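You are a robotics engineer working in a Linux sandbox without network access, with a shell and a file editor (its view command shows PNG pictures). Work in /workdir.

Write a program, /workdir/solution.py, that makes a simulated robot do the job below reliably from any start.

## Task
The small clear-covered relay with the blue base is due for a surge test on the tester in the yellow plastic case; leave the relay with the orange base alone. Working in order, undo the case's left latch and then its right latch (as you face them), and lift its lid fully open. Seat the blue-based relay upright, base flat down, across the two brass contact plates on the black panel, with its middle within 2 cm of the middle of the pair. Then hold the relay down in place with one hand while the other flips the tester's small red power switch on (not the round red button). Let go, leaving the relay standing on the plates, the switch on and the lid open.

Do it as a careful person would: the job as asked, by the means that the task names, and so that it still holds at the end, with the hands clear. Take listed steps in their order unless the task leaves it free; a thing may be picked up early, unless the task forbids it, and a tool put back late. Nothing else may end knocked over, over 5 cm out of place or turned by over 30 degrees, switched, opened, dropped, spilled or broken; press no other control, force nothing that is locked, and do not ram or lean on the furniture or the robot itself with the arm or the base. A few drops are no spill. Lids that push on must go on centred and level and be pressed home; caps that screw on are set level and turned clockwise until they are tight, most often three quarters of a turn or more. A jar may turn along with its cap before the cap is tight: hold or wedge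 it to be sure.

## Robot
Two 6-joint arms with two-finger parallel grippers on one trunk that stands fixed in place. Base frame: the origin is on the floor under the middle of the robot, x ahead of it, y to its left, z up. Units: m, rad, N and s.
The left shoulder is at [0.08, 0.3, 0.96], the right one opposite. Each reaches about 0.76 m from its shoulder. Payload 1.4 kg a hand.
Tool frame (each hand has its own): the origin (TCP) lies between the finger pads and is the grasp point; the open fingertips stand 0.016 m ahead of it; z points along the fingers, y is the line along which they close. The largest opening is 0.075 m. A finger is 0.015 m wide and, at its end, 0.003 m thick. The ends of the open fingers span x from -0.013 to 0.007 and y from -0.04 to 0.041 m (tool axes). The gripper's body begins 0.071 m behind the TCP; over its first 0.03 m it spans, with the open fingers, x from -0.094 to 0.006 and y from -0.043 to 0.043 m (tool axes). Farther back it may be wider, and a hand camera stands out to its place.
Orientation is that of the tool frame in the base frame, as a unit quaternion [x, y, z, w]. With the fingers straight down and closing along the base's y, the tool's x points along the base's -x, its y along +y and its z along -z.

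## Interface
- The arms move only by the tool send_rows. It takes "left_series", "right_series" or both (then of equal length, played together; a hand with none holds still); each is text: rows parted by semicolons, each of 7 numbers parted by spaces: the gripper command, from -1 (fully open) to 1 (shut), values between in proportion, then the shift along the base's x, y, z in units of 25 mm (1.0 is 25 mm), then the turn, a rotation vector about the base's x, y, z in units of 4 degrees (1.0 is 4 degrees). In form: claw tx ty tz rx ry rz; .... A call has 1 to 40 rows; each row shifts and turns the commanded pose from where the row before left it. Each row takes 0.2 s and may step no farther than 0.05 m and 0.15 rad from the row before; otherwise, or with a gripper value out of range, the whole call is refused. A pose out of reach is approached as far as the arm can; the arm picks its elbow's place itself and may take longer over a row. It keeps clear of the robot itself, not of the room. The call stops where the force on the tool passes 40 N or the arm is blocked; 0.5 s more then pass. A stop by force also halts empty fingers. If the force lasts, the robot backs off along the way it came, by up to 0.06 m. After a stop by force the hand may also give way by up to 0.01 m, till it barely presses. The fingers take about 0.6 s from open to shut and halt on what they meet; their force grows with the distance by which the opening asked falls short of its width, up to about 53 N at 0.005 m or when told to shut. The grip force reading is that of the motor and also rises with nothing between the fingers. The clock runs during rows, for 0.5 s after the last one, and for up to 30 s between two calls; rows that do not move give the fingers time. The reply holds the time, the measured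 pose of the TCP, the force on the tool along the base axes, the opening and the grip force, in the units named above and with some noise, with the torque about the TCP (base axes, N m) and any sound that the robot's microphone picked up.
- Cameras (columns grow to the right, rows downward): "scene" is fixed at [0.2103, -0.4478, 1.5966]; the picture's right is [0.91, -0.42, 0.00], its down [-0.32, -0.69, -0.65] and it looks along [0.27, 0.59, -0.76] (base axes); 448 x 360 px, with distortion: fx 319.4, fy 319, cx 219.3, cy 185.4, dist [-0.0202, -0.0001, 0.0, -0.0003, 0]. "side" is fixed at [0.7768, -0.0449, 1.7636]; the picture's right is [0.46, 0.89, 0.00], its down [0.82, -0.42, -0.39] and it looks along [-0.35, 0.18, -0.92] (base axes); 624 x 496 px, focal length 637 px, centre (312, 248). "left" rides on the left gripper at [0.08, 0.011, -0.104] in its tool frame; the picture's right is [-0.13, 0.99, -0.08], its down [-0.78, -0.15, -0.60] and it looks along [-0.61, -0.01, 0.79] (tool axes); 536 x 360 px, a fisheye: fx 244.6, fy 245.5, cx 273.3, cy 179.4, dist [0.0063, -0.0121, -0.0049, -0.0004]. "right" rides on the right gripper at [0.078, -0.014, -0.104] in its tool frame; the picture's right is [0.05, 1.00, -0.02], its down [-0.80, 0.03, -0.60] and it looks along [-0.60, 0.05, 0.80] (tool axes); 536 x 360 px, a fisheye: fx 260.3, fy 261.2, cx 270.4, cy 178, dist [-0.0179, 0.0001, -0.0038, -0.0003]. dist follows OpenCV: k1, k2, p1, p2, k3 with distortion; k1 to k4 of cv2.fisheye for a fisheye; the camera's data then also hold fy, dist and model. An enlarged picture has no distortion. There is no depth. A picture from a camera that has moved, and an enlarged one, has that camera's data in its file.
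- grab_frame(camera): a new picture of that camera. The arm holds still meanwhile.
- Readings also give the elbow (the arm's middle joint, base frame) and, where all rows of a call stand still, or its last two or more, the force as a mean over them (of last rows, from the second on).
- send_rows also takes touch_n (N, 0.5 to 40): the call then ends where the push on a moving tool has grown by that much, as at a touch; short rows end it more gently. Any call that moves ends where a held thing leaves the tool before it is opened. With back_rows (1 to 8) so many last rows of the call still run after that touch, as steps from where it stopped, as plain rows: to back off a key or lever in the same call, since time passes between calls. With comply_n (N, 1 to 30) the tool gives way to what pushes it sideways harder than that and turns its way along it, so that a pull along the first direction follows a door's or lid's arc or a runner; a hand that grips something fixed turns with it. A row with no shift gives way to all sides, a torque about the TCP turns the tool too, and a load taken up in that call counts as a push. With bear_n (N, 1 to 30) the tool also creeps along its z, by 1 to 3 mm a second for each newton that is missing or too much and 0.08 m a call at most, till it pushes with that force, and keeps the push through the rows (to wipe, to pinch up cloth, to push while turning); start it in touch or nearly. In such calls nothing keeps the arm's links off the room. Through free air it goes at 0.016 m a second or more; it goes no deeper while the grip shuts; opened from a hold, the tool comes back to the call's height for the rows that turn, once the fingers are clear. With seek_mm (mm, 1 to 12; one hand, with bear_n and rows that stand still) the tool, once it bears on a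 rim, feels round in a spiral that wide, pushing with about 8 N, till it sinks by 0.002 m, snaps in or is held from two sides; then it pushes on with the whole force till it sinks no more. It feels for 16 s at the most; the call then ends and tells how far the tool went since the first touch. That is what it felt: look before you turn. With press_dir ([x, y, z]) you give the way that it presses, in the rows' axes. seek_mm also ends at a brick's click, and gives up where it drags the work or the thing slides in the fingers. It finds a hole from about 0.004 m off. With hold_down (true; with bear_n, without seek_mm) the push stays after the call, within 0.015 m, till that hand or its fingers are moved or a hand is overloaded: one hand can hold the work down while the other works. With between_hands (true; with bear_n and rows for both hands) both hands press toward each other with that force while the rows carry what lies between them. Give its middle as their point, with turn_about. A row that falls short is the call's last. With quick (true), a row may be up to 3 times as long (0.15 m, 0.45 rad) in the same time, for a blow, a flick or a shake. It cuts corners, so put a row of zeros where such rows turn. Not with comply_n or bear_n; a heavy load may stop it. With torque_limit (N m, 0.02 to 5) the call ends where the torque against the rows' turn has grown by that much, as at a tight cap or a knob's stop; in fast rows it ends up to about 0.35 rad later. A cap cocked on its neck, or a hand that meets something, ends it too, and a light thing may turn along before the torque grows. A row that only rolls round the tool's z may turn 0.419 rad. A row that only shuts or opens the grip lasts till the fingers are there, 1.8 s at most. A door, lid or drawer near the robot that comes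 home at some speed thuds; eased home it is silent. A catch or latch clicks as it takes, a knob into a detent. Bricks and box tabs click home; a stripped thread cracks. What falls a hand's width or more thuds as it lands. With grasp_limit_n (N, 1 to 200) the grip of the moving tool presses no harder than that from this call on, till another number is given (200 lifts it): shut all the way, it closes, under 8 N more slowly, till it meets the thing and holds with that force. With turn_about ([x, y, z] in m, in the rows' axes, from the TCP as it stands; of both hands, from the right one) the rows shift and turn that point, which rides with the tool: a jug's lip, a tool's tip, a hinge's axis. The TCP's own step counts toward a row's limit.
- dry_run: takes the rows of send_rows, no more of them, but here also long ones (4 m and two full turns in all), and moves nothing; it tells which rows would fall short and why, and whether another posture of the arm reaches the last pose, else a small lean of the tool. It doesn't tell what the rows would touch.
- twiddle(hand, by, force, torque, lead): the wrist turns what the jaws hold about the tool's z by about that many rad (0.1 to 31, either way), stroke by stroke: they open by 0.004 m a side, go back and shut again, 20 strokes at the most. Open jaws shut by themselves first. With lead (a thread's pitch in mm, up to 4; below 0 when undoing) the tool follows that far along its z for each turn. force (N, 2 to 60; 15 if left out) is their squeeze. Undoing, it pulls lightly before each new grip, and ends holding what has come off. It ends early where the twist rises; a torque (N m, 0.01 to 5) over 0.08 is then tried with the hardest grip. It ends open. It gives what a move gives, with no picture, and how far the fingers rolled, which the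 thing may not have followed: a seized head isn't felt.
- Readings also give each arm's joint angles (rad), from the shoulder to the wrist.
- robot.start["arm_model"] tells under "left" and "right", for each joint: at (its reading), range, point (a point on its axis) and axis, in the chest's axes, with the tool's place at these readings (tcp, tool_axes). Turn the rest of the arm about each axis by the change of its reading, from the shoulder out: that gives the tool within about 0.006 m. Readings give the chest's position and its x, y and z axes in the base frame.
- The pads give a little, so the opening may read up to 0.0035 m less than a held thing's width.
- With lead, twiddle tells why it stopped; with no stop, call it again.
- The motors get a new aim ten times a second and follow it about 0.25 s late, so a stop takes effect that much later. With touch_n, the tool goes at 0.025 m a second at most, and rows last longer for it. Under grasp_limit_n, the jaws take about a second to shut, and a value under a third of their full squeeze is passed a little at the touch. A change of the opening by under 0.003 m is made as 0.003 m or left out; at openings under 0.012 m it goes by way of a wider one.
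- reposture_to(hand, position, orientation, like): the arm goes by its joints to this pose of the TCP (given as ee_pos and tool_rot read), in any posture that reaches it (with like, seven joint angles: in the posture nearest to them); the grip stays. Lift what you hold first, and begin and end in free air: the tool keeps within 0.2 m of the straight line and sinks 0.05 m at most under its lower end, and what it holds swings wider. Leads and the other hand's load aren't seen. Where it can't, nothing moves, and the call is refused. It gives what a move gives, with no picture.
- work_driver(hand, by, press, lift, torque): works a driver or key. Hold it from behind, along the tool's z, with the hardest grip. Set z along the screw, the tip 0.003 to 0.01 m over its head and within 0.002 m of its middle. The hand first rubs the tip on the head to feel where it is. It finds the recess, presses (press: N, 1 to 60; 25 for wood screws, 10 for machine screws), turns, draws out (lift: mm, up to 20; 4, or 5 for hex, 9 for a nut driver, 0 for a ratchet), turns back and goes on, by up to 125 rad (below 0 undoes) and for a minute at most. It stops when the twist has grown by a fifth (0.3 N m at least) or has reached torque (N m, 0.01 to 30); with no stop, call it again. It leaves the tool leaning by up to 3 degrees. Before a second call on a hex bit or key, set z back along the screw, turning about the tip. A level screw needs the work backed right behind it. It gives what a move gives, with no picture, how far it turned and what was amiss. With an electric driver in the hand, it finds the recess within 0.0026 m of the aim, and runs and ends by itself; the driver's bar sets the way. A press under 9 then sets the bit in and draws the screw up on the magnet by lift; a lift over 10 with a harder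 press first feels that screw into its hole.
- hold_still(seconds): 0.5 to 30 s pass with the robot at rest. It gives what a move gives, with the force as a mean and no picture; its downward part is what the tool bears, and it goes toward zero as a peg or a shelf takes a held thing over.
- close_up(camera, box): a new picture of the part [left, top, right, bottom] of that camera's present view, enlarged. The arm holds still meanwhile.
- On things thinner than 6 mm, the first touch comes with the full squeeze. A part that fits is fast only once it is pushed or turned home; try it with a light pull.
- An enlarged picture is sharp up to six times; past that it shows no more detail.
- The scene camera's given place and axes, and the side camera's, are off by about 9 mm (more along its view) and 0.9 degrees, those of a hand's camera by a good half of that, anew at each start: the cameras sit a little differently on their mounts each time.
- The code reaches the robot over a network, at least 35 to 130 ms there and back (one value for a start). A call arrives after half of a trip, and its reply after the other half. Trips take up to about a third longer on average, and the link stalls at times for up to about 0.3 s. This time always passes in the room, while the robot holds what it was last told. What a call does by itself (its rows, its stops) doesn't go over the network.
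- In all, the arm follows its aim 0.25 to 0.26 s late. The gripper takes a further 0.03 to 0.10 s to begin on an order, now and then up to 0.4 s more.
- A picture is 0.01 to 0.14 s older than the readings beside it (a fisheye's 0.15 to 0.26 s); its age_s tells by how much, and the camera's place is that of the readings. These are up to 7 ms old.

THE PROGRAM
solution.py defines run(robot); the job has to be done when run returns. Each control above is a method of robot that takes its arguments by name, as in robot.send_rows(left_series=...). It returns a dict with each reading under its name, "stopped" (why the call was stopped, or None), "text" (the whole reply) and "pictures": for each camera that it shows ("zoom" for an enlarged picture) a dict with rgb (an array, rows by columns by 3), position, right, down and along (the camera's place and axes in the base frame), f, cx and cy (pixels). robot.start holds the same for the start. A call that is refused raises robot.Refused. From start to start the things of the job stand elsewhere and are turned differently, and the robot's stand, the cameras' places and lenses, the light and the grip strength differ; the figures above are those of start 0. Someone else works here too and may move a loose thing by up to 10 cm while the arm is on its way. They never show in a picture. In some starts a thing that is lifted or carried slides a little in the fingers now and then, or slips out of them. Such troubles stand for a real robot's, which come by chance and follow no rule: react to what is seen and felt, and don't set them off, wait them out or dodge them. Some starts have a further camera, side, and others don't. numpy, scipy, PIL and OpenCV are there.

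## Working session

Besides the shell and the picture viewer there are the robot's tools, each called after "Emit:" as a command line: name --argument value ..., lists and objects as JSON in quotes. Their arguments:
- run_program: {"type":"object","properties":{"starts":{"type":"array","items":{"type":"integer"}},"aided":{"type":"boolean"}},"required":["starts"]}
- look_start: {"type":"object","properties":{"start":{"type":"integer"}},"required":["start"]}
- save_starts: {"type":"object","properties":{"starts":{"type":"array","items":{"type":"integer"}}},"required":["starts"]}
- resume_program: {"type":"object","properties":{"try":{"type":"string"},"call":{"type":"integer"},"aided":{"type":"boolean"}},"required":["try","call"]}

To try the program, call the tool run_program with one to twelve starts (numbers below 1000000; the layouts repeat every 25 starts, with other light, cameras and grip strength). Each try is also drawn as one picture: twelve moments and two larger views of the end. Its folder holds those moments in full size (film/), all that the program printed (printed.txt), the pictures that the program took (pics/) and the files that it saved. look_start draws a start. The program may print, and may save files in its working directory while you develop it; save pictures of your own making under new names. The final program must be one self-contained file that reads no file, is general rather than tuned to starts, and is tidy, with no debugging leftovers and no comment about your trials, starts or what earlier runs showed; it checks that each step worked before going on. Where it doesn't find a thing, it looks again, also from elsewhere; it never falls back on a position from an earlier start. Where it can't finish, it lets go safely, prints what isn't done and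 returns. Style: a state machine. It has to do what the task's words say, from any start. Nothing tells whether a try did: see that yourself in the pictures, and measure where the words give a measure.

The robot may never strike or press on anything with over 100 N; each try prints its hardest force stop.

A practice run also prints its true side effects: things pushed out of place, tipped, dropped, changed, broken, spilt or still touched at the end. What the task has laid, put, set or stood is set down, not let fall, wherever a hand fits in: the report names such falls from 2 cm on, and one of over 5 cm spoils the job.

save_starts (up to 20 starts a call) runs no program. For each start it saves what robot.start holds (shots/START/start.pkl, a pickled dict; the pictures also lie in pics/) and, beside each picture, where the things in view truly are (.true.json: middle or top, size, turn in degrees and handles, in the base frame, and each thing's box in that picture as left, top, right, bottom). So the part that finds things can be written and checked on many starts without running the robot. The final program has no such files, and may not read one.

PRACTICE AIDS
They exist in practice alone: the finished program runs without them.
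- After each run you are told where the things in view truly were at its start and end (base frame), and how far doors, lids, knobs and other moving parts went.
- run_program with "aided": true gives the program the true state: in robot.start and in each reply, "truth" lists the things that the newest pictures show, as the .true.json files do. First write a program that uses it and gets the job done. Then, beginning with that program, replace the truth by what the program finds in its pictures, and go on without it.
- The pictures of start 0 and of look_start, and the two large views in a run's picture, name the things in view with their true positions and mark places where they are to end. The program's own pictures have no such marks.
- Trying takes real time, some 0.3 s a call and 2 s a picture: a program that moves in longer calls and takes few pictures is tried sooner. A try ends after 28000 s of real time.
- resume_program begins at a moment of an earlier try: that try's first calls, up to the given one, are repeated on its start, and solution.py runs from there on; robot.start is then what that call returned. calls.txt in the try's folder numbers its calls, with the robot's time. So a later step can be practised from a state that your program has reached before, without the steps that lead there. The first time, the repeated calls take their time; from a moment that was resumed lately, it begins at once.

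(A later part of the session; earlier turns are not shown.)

```bash
cd /workdir/dev && cat mk.sh && cat fk.sh && wc -l ../src/*.py
```

```text
# usage: mk.sh [max setbacks] [stop after state] : dev/prog.py = the program; solution.py = the program + logging wrapper
cd /workdir && cat src/[a-e]_*.py > dev/prog.py && sed -e "s/^_MAXSET = .*/_MAXSET = ${1:-99}/" -e "s/^_STOP = .*/_STOP = '$2'/" dev/wrap.py | cat dev/prog.py - ${X:+dev/$X} > solution.py && python3 -m py_compile solution.py
cd /workdir/dev; (if [ $# = 0 ]; then seq 0 24; else echo $*; fi) | xargs -P 2 -n 13 python3 fake.py | sort -n | uniq -c | sed -e 's/^ *1 //' -e 's/undo:/u/g' -e 's/open:/o/g' -e 's/move:/m/g' -e 's/pois:/p/g' -e 's/hold:/h/g' -e 's/slid:/s/g' -e 's/\[ */[/g'
  139 ../src/a_geometry.py
  306 ../src/b_sight.py
  329 ../src/c_motion.py
  234 ../src/d_scene.py
  589 ../src/e_job.py
 1597 total
```

```bash
cd /workdir/src && cat e_job.py
```

```text
# --------------------------------------------------------------------------------------------------------- job

class State(enum.Enum):
    SURVEY = "finding the tester and the relays"
    LEFT_LATCH = "undoing the left latch"
    RIGHT_LATCH = "undoing the right latch"
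    OPEN_LID = "opening the lid"
    SEAT_RELAY = "seating the relay on the plates"
    SWITCH_ON = "switching on while the relay is held down"
    PUT_BACK = "putting the tester back in its place"
    CHECK = "checking the result"
    MAKE_ROOM = "setting the relay aside"
    BRING_NEAR = "sliding the tester within reach"
    DONE = "done"


STEPS = list(State)[:8]
MOST_VISITS = 9

HARDEST_GRIP, RELAY_GRIP, KEEPER_GRIP, HOLD_DOWN_FORCE = 200, 25, 15, 7
PRISE_SPREAD, FLIP_SPREAD = 0.017, 0.008
LIFT = 0.035 * Z
RELAY_SPHERES = np.array([(x, y, z) for x in (-10, 10) for y in (-10, 10) for z in (-19, 0, 19)]) * MM
SEAT_TOLERANCE = 0.012
# How far from its shoulder an arm still works with ease at the open lid, the plates and before the switch.
LID_REACH, SEAT_REACH, HOLD_REACH, HOLD_ACROSS_REACH, FLIP_REACH = 0.67, 0.635, 0.715, 0.5, 0.59
LEEWAY = 0.015
# How far the tester may ever be drawn forward from its place, and pushed back from it.
MOST_DRAW, MOST_PUSH = 0.25, 0.05


def cheapest(costs):
    """From an array of costs for each arm: the arm and the index of the least; None and None if all are infinite."""
    arm = min(costs, key=lambda key: costs[key].min())
    return (arm, costs[arm].argmin()) if np.isfinite(costs[arm].min()) else (None, None)


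def stand_off(p, R):
    """Where the hand waits before it closes in on a relay."""
    return p - 0.045 * R[..., 2] + 0.03 * Z, R


def pinch(R, height, short):
    """The tool's pose, or many, in the frame of a relay that it takes so many mm above and short of its middle."""
    return Pose(mm(0, 0, height) - short * MM * R[..., 2], R)


def relay_grasps():
    """Sets of ways to take the relay, each with the opening that it needs and with its cost."""
    across = tool_axes(*grid((0, 90, 180, 270), range(0, 181, 5), (0, 180)))
    endwise = tool_axes(*grid(range(0, 360, 10), (90,), (-90, 90)))
    for R, height, opening, cost in ((across, 12, 56, 0), (across, 12, 46, 1.5), (across, -10, 46, 2), (endwise, 0, 72, 2)):
        yield pinch(R, height, 4), opening * MM, cost
        yield pinch(R, height, 13), opening * MM, cost + 1


def resting(places, axes):
    """The poses of a relay that rests on any of some places with its axes so, turned any way about the vertical."""
    R = turn(Z, np.arange(0, 360, 10) * DEG) @ axes
    return Pose(np.repeat(places, len(R), 0) + abs(axes[2]) @ RELAY_HALF * Z, np.tile(R, (len(places), 1, 1)))


class Job:
    """The state machine. A state's method does one step, checks it, and gives the next state or raises Setback."""

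    def __init__(self, robot):
        self.scene = Scene(robot)
        self.done = set()
        self.home, self.relay_stand = None, None

    def run(self):
        state, visits = State.SURVEY, collections.Counter()
        while state is not State.DONE and visits[state] < MOST_VISITS:
            self.scene.variety = 0.2 * visits[state]
            visits[state] += 1
            try:
                self.clear_hands()
                if state is not State.SURVEY:
                    self.scene.track_tester()
                state = getattr(self, state.name.lower())()
            except Setback as setback:
                print(f"Setback in {state.value}: {setback}.")
                self.let_go()
        if state is not State.DONE:
            self.give_up()

    def after(self, *finished):
        """Note steps as done. Gives the first step that isn't."""
        self.done.update(finished)
        return next((step for step in STEPS if step not in self.done), State.DONE)

    def clear_hands(self):
        for arm in self.scene.arms:
            self.scene.park(arm)

    def let_go(self):
        """Stop pushing, release what is pinched and draw the fingers off it."""
        for arm in self.scene.arms:
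            try:
                arm.relax()
                if len(arm.load) and arm.gap() > 0.02:
                    arm.feel(arm.pose().shifted(-0.2 * Z), -Z, 0.2)
                arm.load = arm.load[:0]
                if arm.gap() > arm.opening + 0.005:
                    arm.grip(min(arm.gap() + 0.02, FULL_OPENING))
                if arm.distance(arm.pose().p) > 0.3:
                    arm.nudge(0.015 * Z - 0.035 * arm.pose().R[:, 2])
            except Setback as setback:
                print(f"Setback in letting go: {setback}.")

    def give_up(self):
        try:
            self.clear_hands()
            self.put_back()
            self.clear_hands()
        except Setback:
            self.let_go()
        print("Not done: " + "; ".join(step.value for step in STEPS if step not in self.done) + ".")

    # The states.

    def survey(self):
        scene = self.scene
        scene.find_tester()
        for arm in scene.arms:
            scene.calibrate(arm)
            if arm.distance(scene.tester.p) < 0.8:
                scene.register(arm)
            scene.park(arm)
        scene.orange, scene.relay = scene.search(orange, False), scene.search(blue, True)
        if not scene.relay:
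            raise Setback("the relay with the blue base isn't in sight")
        self.relay_stand = scene.relay.p
        return self.after(State.SURVEY)

    def left_latch(self):
        return self.undo_latch("left", State.LEFT_LATCH)

    def right_latch(self):
        return self.undo_latch("right", State.RIGHT_LATCH)

    def undo_latch(self, name, step):
        """Slip the shut fingertips in behind the hasp, prise it off its keeper by opening them, and sweep it down."""
        scene, tester, x = self.scene, self.scene.tester, LATCH_X[name]
        swerve, first, last, roll = grid(range(-20, 21, 10), range(20, 46, 5), range(25, 51, 5), (-90, 90))
        R = tool_axes(scene.back() + swerve, first, roll)
        way = [(tester(mm(x, y, z)) - R @ TIP, R) for y, z in ((-150, 165), (-125, 128), (-111, 126))]
        heel_to_lid = np.maximum(-R[:, :, 0] @ tester.R[:, 1], 0)
        cost = 2 * abs(swerve) + 6 * heel_to_lid + 1.5 * abs(first - 25 * DEG) + 0.3 * abs(last - 45 * DEG)
        for angle in range(20, 181, 20):
            R = tool_axes(scene.back() + swerve, first + (last - first) * angle / 180, roll)
            on_leg = on_hasp(name, angle * DEG, np.interp(angle, (20, 60), (0.05, 0.038)))
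            way.append((tester(on_leg) - R @ (TIP - 0.012 * X), R))

        def plan(ignored):
            touched = ("body", "hasps", "lid")
            return cheapest({arm: cost + np.max([scene.strain(arm, p, R, 0, touched, ignored) for p, R in way], 0)
                             for arm in scene.arms})

        arm, choice = plan(())
        tab = [on_hasp(name, np.linspace(0, np.pi, 20), 0.054) + side * X for side in (-0.013, 0, 0.013)]
        if not arm or scene.relay and relay_box(scene.relay).distance(tester(np.vstack(tab))).min() < 0.008:
            return State.MAKE_ROOM if plan(("relay",))[0] else State.BRING_NEAR
        above, ready, against_lid, *sweep = (Pose(p[choice], R[choice]) for p, R in way)
        scene.travel(arm, above, 0)
        if hasp_hangs_open(scene.register(arm), tester, name):
            return self.after(step)
        arm.reach(ready)
        arm.nudge(against_lid.p - ready.p + 0.01 * tester.R[:, 1], step=0.004)
        for _ in range(4):
            arm.line(arm.leaning(Pose(arm.pose().p, ready.R), tester.R @ [0, 4, -12]), step=0.004)
            if tester.local(arm.pose()(TIP))[2] < 0.118:
                break
        arm.grip(0.011, grasp_limit_n=HARDEST_GRIP)
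        arm.relax()
        arm.opening = PRISE_SPREAD / np.cos(first[choice])
        arm.nudge(tester.R @ mm(0, -16, 0), step=0.005)
        arm.opening = 0
        arm.line(sweep[0])
        if tester.local(arm.pose()(TIP))[1] > -0.125:
            raise Setback("the hasp doesn't come off its keeper")
        arm.line(*sweep[1:], step=0.01)
        arm.line(arm.pose().shifted(tester.R @ mm(0, -10, 0) - 0.02 * arm.pose().R[:, 2]), above.shifted(-0.01 * tester.R[:, 1]))
        if not hasp_hangs_open(scene.register(arm), tester, name):
            raise Setback("the hasp doesn't hang open")
        return self.after(step)

    def open_lid(self):
        """Pinch a keeper on the lid's front and lead it round the hinge, till the lid's own weight takes it home."""
        scene, tester = self.scene, self.scene.tester
        if scene.lid:
            scene.measure_lid(scene.nearer_arm(tester.p))
            if scene.lid == LID_OPEN:
                return self.after(State.OPEN_LID)
        side, swerve, first, last, end = grid((-1, 1), range(-15, 16, 5), (55, 60, 65), range(50, 91, 10),
                                              (105,) if scene.lid else (93, 96, 99, 102))
        keeper = mm(0, -126, 113) + np.outer(np.sign(side), mm(LATCH_X["right"], 0, 0))
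        arc = [(tester(HINGE + np.einsum("nij,nj->ni", turn(X, -angle), keeper - HINGE)),
                tool_axes(scene.back() + swerve, first + (angle / end) ** 2 * (last - first)))
               for angle in np.linspace(scene.lid, end, 21)]
        before = arc[0][0] + tester.R @ mm(0, -55, 20), arc[0][1]
        arm, choice = cheapest({
            arm: scene.strain(arm, *before, 0.04) + 3 * abs(swerve) + abs(first - 60 * DEG) + 0.5 * last - 3 * end
            + np.max([scene.strain(arm, p, R, 0.04, ("body",), ("lid",)) for p, R in arc[::5]], 0) for arm in scene.arms})
        if not arm:
            return State.BRING_NEAR
        before, *arc = (Pose(p[choice], R[choice]) for p, R in [before] + arc)
        if scene.lid:
            scene.turn_camera_on(arm, tester(HINGE), 0.36, 0)
            scene.register(arm)
        scene.travel(arm, before, 0.04)
        if not scene.lid:
            scene.register(arm)
        arm.reach(arc[0].shifted(-0.006 * tester.R[:, 1]))
        arm.nudge(0.007 * tester.R[:, 1])
        arm.grip(0, grasp_limit_n=KEEPER_GRIP * (1 + 2 * scene.variety))
        if not 0.009 < arm.gap() < 0.021:
            raise Setback("the fingers missed the lid's keeper")
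        self.home = self.home or tester
        try:
            arm.line(*arc[1:], step=0.009)
        except Setback as setback:
            print(f"The lid's swing ended early: {setback}.")
        arm.grip(0.04)
        arm.line(arm.pose().shifted(0.03 * Z - 0.04 * arm.pose().R[:, 2]))
        scene.measure_lid(arm)
        if not scene.lid:
            self.done -= {State.LEFT_LATCH, State.RIGHT_LATCH}
        return self.after(State.OPEN_LID) if scene.lid == LID_OPEN else self.after()

    def seat_relay(self):
        """Stand the relay on the plates. If no hand can do so at one go, first put it where that is easier."""
        scene = self.scene
        self.find_relay()
        if self.seated():
            return self.after(State.SEAT_RELAY)
        if not self.within_reach(State.SEAT_RELAY, scene.tester, LEEWAY):
            return State.BRING_NEAR
        if self.move_relay(seat=True):
            return self.after(State.SEAT_RELAY) if self.seated() else State.SEAT_RELAY
        if scene.on_panel(scene.relay) and not self.within_reach(State.SEAT_RELAY, scene.tester, -0.08):
            return State.BRING_NEAR
        return State.MAKE_ROOM

    def switch_on(self):
        """Press the relay down with one hand's fingertips while the other's push the lever over."""
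        tester = self.scene.tester
        if not self.within_reach(State.SWITCH_ON, tester, LEEWAY):
            return State.BRING_NEAR
        holder, flipper = self.hands_for_switching(tester, LEEWAY)
        before_lever, push = self.poise_at_switch(flipper)
        above_relay = self.hold_down(holder)
        if not above_relay:
            self.done.discard(State.SEAT_RELAY)
            return State.SEAT_RELAY
        for _ in range(3):
            push = push.shifted(-0.4 * self.flip(flipper, push))
            flipper.line(flipper.pose().shifted(-0.015 * push.R[:, 2]), before_lever)
            if self.look_at_lever(flipper):
                holder.relax()
                holder.line(above_relay)
                return self.after(State.SWITCH_ON)
        raise Setback("the lever doesn't go over")

    def put_back(self):
        home, tester = self.home or self.scene.tester, self.scene.tester
        if norm(home.p - tester.p) > 0.02 and norm(home(HANDLE) - tester(HANDLE)) > 0.012:
            self.slide_tester(home(HANDLE) - tester(HANDLE))
            return State.PUT_BACK
        return self.after(State.PUT_BACK)

    def check(self):
        scene = self.scene
        arm = scene.nearer_arm(scene.tester(PLATES))
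        scene.turn_camera_on(arm, scene.tester(PLATES), 0.26)
        scene.register(arm)
        scene.relay = scene.spot(scene.masked(arm.view(scene.tester(PLATES), 0.11)), blue)
        scene.park(arm)
        if not self.seated(0.017):
            self.done -= {State.SEAT_RELAY, State.PUT_BACK}
            return State.SEAT_RELAY
        return self.after(State.CHECK)

    def make_room(self):
        """Stand the relay on a free spot. If it is too close before the tester for that, first push the tester back."""
        scene = self.scene
        self.find_relay()
        if self.move_relay(seat=False):
            return self.after()
        shift = scene.tester.R @ mm(-15, 45, 0)
        hemmed_in = -0.21 < scene.tester.local(scene.relay.p)[1] < -0.11
        if not hemmed_in or (self.home or scene.tester).local(scene.tester.p + shift)[1] > MOST_PUSH:
            scene.relay = None
            raise Setback("no hand can get at the relay")
        self.slide_tester(shift)
        return State.MAKE_ROOM

    def bring_near(self):
        """Slide the tester by as little as brings the rest of the job within reach, keeping it off the relays."""
        scene, tester = self.scene, self.scene.tester
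        footprint = [scene.obstacles(scene.left)[name] for name in ("body", "handle", "hasps")]

        def clears(shift, relay):
            if not relay or scene.on_panel(relay):
                return True
            swept = relay(RELAY_SPHERES) - np.linspace(0.3 * shift, shift, 8)[:, None]
            return min(box.distance(swept).min() for box in footprint) > 0.022

        shifts = sorted((mm(x, y, 0) for x in range(-80, 21, 10) for y in range(-240, -29, 10)),
                        key=lambda shift: norm(shift * [1.5, 1, 0]))
        shifts = [shift for shift in shifts @ tester.R.T
                  if clears(shift, scene.orange) and -(self.home or tester).local(tester.p + shift)[1] < MOST_DRAW]
        for last in (State.SWITCH_ON, State.SEAT_RELAY):
            steps = {self.after(), *STEPS[:STEPS.index(last) + 1]} - self.done
            serving = [shift for shift in shifts if all(self.within_reach(step, tester.shifted(shift), 0) for step in steps)]
            for shift in serving:
                if clears(shift, scene.relay):
                    self.slide_tester(shift)
                    return self.after()
        if not serving:
            raise Setback("the tester can't be brought within reach")
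        return State.MAKE_ROOM

    def within_reach(self, step, tester, leeway):
        """Whether the arms would do a step with ease if the tester stood at a pose."""
        scene = self.scene
        if step is State.OPEN_LID:
            return min(scene.nearest(tester(mm(x, 140, 0))) for x in LATCH_X.values()) < LID_REACH + leeway
        if step is State.SEAT_RELAY:
            places = [PLATES] + ([scene.tester.local(scene.relay.p)] if scene.on_panel(scene.relay) else [])
            return max(scene.nearest(tester(place)) for place in places) < SEAT_REACH + leeway
        return step is not State.SWITCH_ON or bool(self.hands_for_switching(tester, leeway))

    # The relay.

    def find_relay(self):
        self.scene.relay = self.scene.relay or self.scene.search(blue, True)
        self.clear_hands()
        if not self.scene.relay:
            raise Setback("the relay with the blue base isn't in sight")

    def seated(self, tolerance=SEAT_TOLERANCE):
        relay = self.scene.relay
        return relay and relay.R[2, 2] > 0.9 and norm((relay.p - self.scene.tester(PLATES))[:2]) < tolerance

    def handling(self, arm, opening, held, relay):
        """What it costs an arm to come to a resting relay, hold it and leave; for many grasps or many resting poses."""
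        p, R = relay.p + (relay.R @ held.p[..., None])[..., 0], relay.R @ held.R
        return sum(share * self.scene.strain(arm, place, R, opening, (), ("relay",))
                   for share, place in ((1, p), (0.5, p + LIFT), (0.5, stand_off(p, R)[0])))

    def relay_goals(self, seat):
        """Sets of poses for the relay, each with the cost of going on from there, and the most wanted set first.

        They are: on the plates, upright on the table, and lying so that it can be stood up with the next move.
        """
        scene, home = self.scene, self.home or self.scene.tester
        plates = [scene.tester(PLATES)] * seat
        things = scene.obstacles(scene.left, ("table", "relay", "arm")).values()
        rows = sorted({-0.243, min(home.local(self.relay_stand)[1], -0.243)}, reverse=True)
        spots = [home(x * MM * X + y * Y) for y in rows for x in (110, 80, 40, 150, 0, -40, -80)]
        spots = [spot for spot in spots if min(thing.distance(spot + 0.04 * Z) for thing in things) > 0.05]
        for places in filter(None, (plates, spots)):
            yield resting(places, np.eye(3)), 0
        if scene.relay.R[2, 2] < 0.9 and plates + spots:
            upright, lying = resting(plates + spots, np.eye(3)), resting(spots + plates, turn(X, np.pi / 2))
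            grasps = [pinch(R, 12, 4) for R in tool_axes(*grid((270,), range(35, 66, 5), (0, 180)))]
            yield lying, np.min([self.handling(arm, 0.056, held, lying) + self.handling(arm, 0.056, held, upright).min()
                                 for arm in scene.arms for held in grasps], 0)

    def plan_move(self, seat, poised):
        """The easiest way to put the relay at a goal: an arm, its opening, and its pose here and there; or None."""
        scene, takes = self.scene, []
        for arm, (held, opening, cost) in itertools.product(scene.arms, relay_grasps()):
            p, R = scene.relay(held.p), scene.relay.R @ held.R
            end_on = abs(unit(scene.relay.local(stand_off(p, R)[0] + R @ arm.mount.p))[:, 2]) > 0.9
            change = np.minimum(norm(rotation_vector(R @ arm.pose().R.T), axis=1) / 0.2, 1) if arm is poised else 2
            costs = cost + self.handling(arm, opening, held, scene.relay) + 0.7 * end_on + 0.5 * change
            takes += [(costs[i], arm, opening, Pose(held.p[i], held.R[i])) for i in np.flatnonzero(np.isfinite(costs))]
        for goals, onward in self.relay_goals(seat):
            plan, least = None, np.inf
            for cost, arm, opening, held in sorted(takes, key=lambda take: take[0]):
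                if cost + np.min(onward) >= least:
                    break
                costs = cost + self.handling(arm, opening, held, goals) + onward + np.linspace(0, 0.3, len(goals.p))
                if costs.min() < least:
                    goal = Pose(goals.p[costs.argmin()], goals.R[costs.argmin()])
                    plan, least = (arm, opening, scene.relay @ held, goal @ held), costs.min()
            if plan:
                return plan
        return None

    def move_relay(self, seat):
        """Take the relay, set it down at a goal and look at it there. False if no arm can do that."""
        scene, arm = self.scene, None
        for _ in range(5):
            plan = self.plan_move(seat, arm)
            if not plan:
                return False
            poised, (arm, opening, take, put) = arm, plan
            waiting = Pose(*stand_off(take.p, take.R))
            if arm is poised and norm((waiting @ arm.mount).p - (arm.pose() @ arm.mount).p) + norm(waiting.p - arm.pose().p) < 0.06:
                break
            scene.park(scene.other(arm))
            scene.travel(arm, waiting, opening)
            self.look_at_relay(arm)
        else:
            raise Setback("the relay doesn't stay where it is seen")
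        arm.opening = opening
        held = take.inverse() @ scene.relay
        arm.reach(take.shifted(0.5 * (waiting.p - take.p)), tolerance=0.004)
        self.look_at_relay(arm, line_up=False)
        miss = scene.relay.p - take(held.p)
        if norm(miss) > 0.01:
            raise Setback("the relay has moved")
        arm.nudge(take.p + miss - arm.pose().p)
        arm.settle(take.shifted(miss))
        scene.relay = None
        arm.grip(0, grasp_limit_n=RELAY_GRIP)
        if not -0.009 < arm.gap() - 2 * abs(held.R[1]) @ RELAY_HALF < 0.003:
            raise Setback("the fingers missed the relay")
        arm.load = np.c_[held(RELAY_SPHERES), [0.012] * len(RELAY_SPHERES)]
        arm.nudge(LIFT)
        scene.travel(arm, put.shifted(LIFT), speed=0.6)
        if scene.on_panel(put):
            scene.register(arm)
        arm.settle(put.shifted(LIFT), tolerance=0.004)
        if arm.gap() < 0.02:
            raise Setback("the relay slipped from the fingers")
        if not arm.feel(put, -Z, 0.02):
            raise Setback("nothing takes the relay's weight")
        arm.load = arm.load[:0]
        arm.grip(opening)
        arm.nudge(stand_off(put.p, put.R)[0] - put.p)
        scene.relay = put @ held
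        self.look_at_relay(arm)
        return True

    def look_at_relay(self, arm, line_up=True):
        """Find the relay anew from close by. It is forgotten if it isn't there."""
        scene, expected = self.scene, self.scene.relay
        scene.relay = None
        if line_up:
            scene.register(arm, needed=scene.on_panel(expected))
        for radius in (0.07, 0.25):
            view = scene.masked(arm.view(expected.p, radius))
            found = scene.spot(view, blue, expected)
            if found:
                break
        else:
            raise Setback("the relay isn't where it was")
        found, _ = best_of(fit(view, relay_model(blue, True), found, 0.015, (lean, lean, 0.1), search=search)
                           for lean, search in ((0, 0), (0.03, 0), (0.03, 0.03), (0.03, 0.08)))
        floor = PLATES[2] if scene.on_panel(found) else 0
        level = Rotation.align_vectors(Z, found.R @ np.round(found.R[2]))[0].as_matrix() @ found.R
        scene.relay = Pose([*found.p[:2], scene.tester.p[2] + floor + abs(level[2]) @ RELAY_HALF], level)
        arm.correct(scene.relay @ found.inverse())

    # The switch.

    def hands_for_switching(self, tester, leeway):
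        """The arms that hold the relay and flip the switch with the tester at a pose; None if they don't reach."""
        scene = self.scene
        for holder, reach in ((scene.right, HOLD_REACH), (scene.left, HOLD_ACROSS_REACH)):
            if (holder.distance(tester(PLATES)) < reach + leeway
                    and scene.other(holder).distance(tester(SWITCH_PIVOT - 0.14 * Y)) < FLIP_REACH + leeway):
                return holder, scene.other(holder)
        return None

    def poise_at_switch(self, arm):
        """Bring the fingertips to where the lever shows just below them. Gives that pose, and the one to push from."""
        scene, tester = self.scene, self.scene.tester
        swerve, tilt = grid(range(-25, 26, 5), range(35, 76, 5))
        R = tool_axes(scene.back() + swerve, tilt)
        height = np.outer(np.interp(tilt / DEG, (50, 70), (0.0165, 0.018)), Z)
        way = [tester(SWITCH_PIVOT + y * Y) + height - R @ TIP for y in (-0.012, 0.005)]
        cost = sum(scene.strain(arm, p, R, FLIP_SPREAD, ("body", "switch")) for p in way)
        cost += 1.5 * abs(swerve) + 0.7 * abs(tilt - 50 * DEG)
        if np.isinf(cost.min()):
            raise Setback("the hand can't get at the switch")
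        push = Pose(way[0][cost.argmin()], R[cost.argmin()])
        swerve, tilt, farther = grid(range(-25, 26, 5), range(25, 51, 5), range(8))
        R = tool_axes(scene.back() + swerve, tilt)
        sight_line = turn(Y, 16 * DEG) @ unit(-arm.mount.p)
        p = tester(SWITCH_PIVOT) - (R @ sight_line) * (0.2 + 0.02 * farther / DEG)[:, None] - R @ arm.mount.p
        cost = scene.strain(arm, p, R, FLIP_SPREAD)
        cost += 2 * norm(rotation_vector(R @ push.R.T), axis=1) + 8 * norm(p - push.p, axis=1)
        if np.isinf(cost.min()):
            raise Setback("the hand has no place to look at the switch from")
        before = Pose(p[cost.argmin()], R[cost.argmin()])
        scene.travel(arm, before, FLIP_SPREAD)
        self.look_at_lever(arm)
        return before, push

    def look_at_lever(self, arm):
        """Line a hand up with the lever. True if that is on, by its look or else by the click that it gave."""
        scene = self.scene
        scene.register(arm)
        on, pose = find_lever(scene.masked(arm.view(scene.tester(SWITCH_PIVOT), 0.05)), scene.tester)
        arm.correct(scene.tester @ pose.inverse())
        return scene.rig.clicked() if on is None else on

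    def hold_down(self, arm):
        """Press on the relay's top. Gives the pose that the hand came from, or None if the relay isn't seated."""
        scene = self.scene
        swerve, tilt, roll = grid(range(-30, 31, 10), range(0, 81, 5), (-90, -45, 0, 45, 90))
        R = tool_axes(bearing(scene.relay.p - arm.foot) + swerve, tilt, roll)
        from_top = abs(R[:, 2, :2]) @ mm(5, 2)[:, None] * Z - R @ TIP
        aloof = 0.025 * Z - 0.03 * unit((scene.relay.p - arm.foot) * [1, 1, 0])
        cost = sum(scene.strain(arm, scene.relay(RELAY_HALF * Z) + from_top + off, R, 0, ("relay",)) for off in (0, aloof))
        cost += abs(swerve) + abs(tilt - 20 * DEG) + 0.3 * abs(roll)
        if np.isinf(cost.min()):
            raise Setback("the hand can't get over the relay")
        on_top = Pose(from_top[cost.argmin()], R[cost.argmin()])
        above = on_top.shifted(scene.relay(RELAY_HALF * Z) + aloof)
        scene.travel(arm, above, 0)
        self.look_at_relay(arm)
        if not self.seated(0.015):
            return None
        on_top = on_top.shifted(scene.relay(RELAY_HALF * Z))
        arm.reach(on_top.shifted(0.025 * Z), tolerance=0.004)
        if not arm.feel(on_top, -Z, 0.008):
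            raise Setback("the fingertips missed the relay's top")
        arm.line(arm.leaning(arm.corrected(arm.aim), -HOLD_DOWN_FORCE * Z), step=0.005)
        if norm(arm.pose()(TIP) - on_top(TIP)) > 0.014:
            raise Setback("the fingertips slid on the relay's top")
        return above

    def flip(self, arm, push):
        """Feel for the lever, then push harder and harder till it clicks or gives. Gives how far the tips slid aside."""
        back, rig = self.scene.tester.R[:, 1], self.scene.rig
        rig.sounds.clear()
        arm.reach(push.shifted(-0.014 * back))
        arm.feel(push, back, 0.007)
        touch, pressing, strayed = arm.pose(), arm.corrected(arm.aim), np.zeros(3)
        direction = unit(back + np.interp(push.R[2, 2], (-0.6, -0.35), (0, 0.9)) * push.R[:, 2])
        for force in range(2, 31, 2):
            off_line = arm.pose()(TIP) - push(TIP)
            off_line -= off_line @ back * back
            if rig.clicked() or (arm.pose()(TIP) - touch(TIP)) @ back > 0.016 or norm(off_line) > 0.013:
                break
            strayed, pressing = off_line, pressing.shifted(-0.5 * off_line)
            arm.line(arm.leaning(pressing, force * direction))
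        arm.relax()
        return strayed

    # The tester.

    def slide_tester(self, shift):
        """Pinch the carrying handle and draw it along the table by a shift; slowly if the relay rides on the plates."""
        scene, tester = self.scene, self.scene.tester
        self.home = self.home or tester
        swerve, tilt, roll = grid(range(-10, 11, 5), range(25, 71, 5), (-90, 90))
        R = tool_axes(scene.back() + swerve, tilt, roll)
        moving = ("handle", "hasps", "body", "lid", "switch", "button") + ("relay",) * int(scene.on_panel(scene.relay))
        way = [tester(HANDLE) - away * R[..., 2] for away in (0.075, 0.004)]
        arm, choice = cheapest({
            arm: sum(scene.strain(arm, p, R, 0.034, ("handle", "hasps", "body")) for p in way) + 2 * abs(swerve) + abs(tilt - 40 * DEG)
            + scene.strain(arm, way[1] + shift, R, 0.034, (), moving)
            for arm in scene.arms})
        if not arm:
            raise Setback("no hand can get at the tester's handle")
        above, take = (Pose(p[choice], R[choice]) for p in way)
        scene.travel(arm, above, 0.034)
        scene.register(arm)
        arm.reach(take.shifted(-0.025 * take.R[:, 2]))
        arm.nudge(0.025 * take.R[:, 2])
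        arm.grip(0, grasp_limit_n=HARDEST_GRIP)
        if not 0.011 < arm.gap() < 0.022:
            raise Setback("the fingers missed the handle")
        start, force = arm.pose(), 6 * unit(shift)
        for _ in range(40):
            miss = (start.p + shift - arm.pose().p) * [1, 1, 0]
            if norm(miss) < 0.006 or norm(force) > 30 or arm.gap() < 0.011:
                break
            on_way = Pose([*(arm.pose().p + unit(miss) * min(norm(miss), 0.02))[:2], start.p[2]], start.R)
            arm.line(arm.leaning(on_way, force - 3 * Z), step=0.0015 if scene.on_panel(scene.relay) else 0.006)
            force += 100 * (on_way.p - arm.pose().p) * [1, 1, 0]
        arm.relax()
        moved = (arm.pose().p - start.p) * [1, 1, 0]
        arm.grip(0.034)
        arm.nudge(above.p - take.p)
        scene.move_tester(tester.shifted(moved))


def run(robot):
    Job(robot).run()
```

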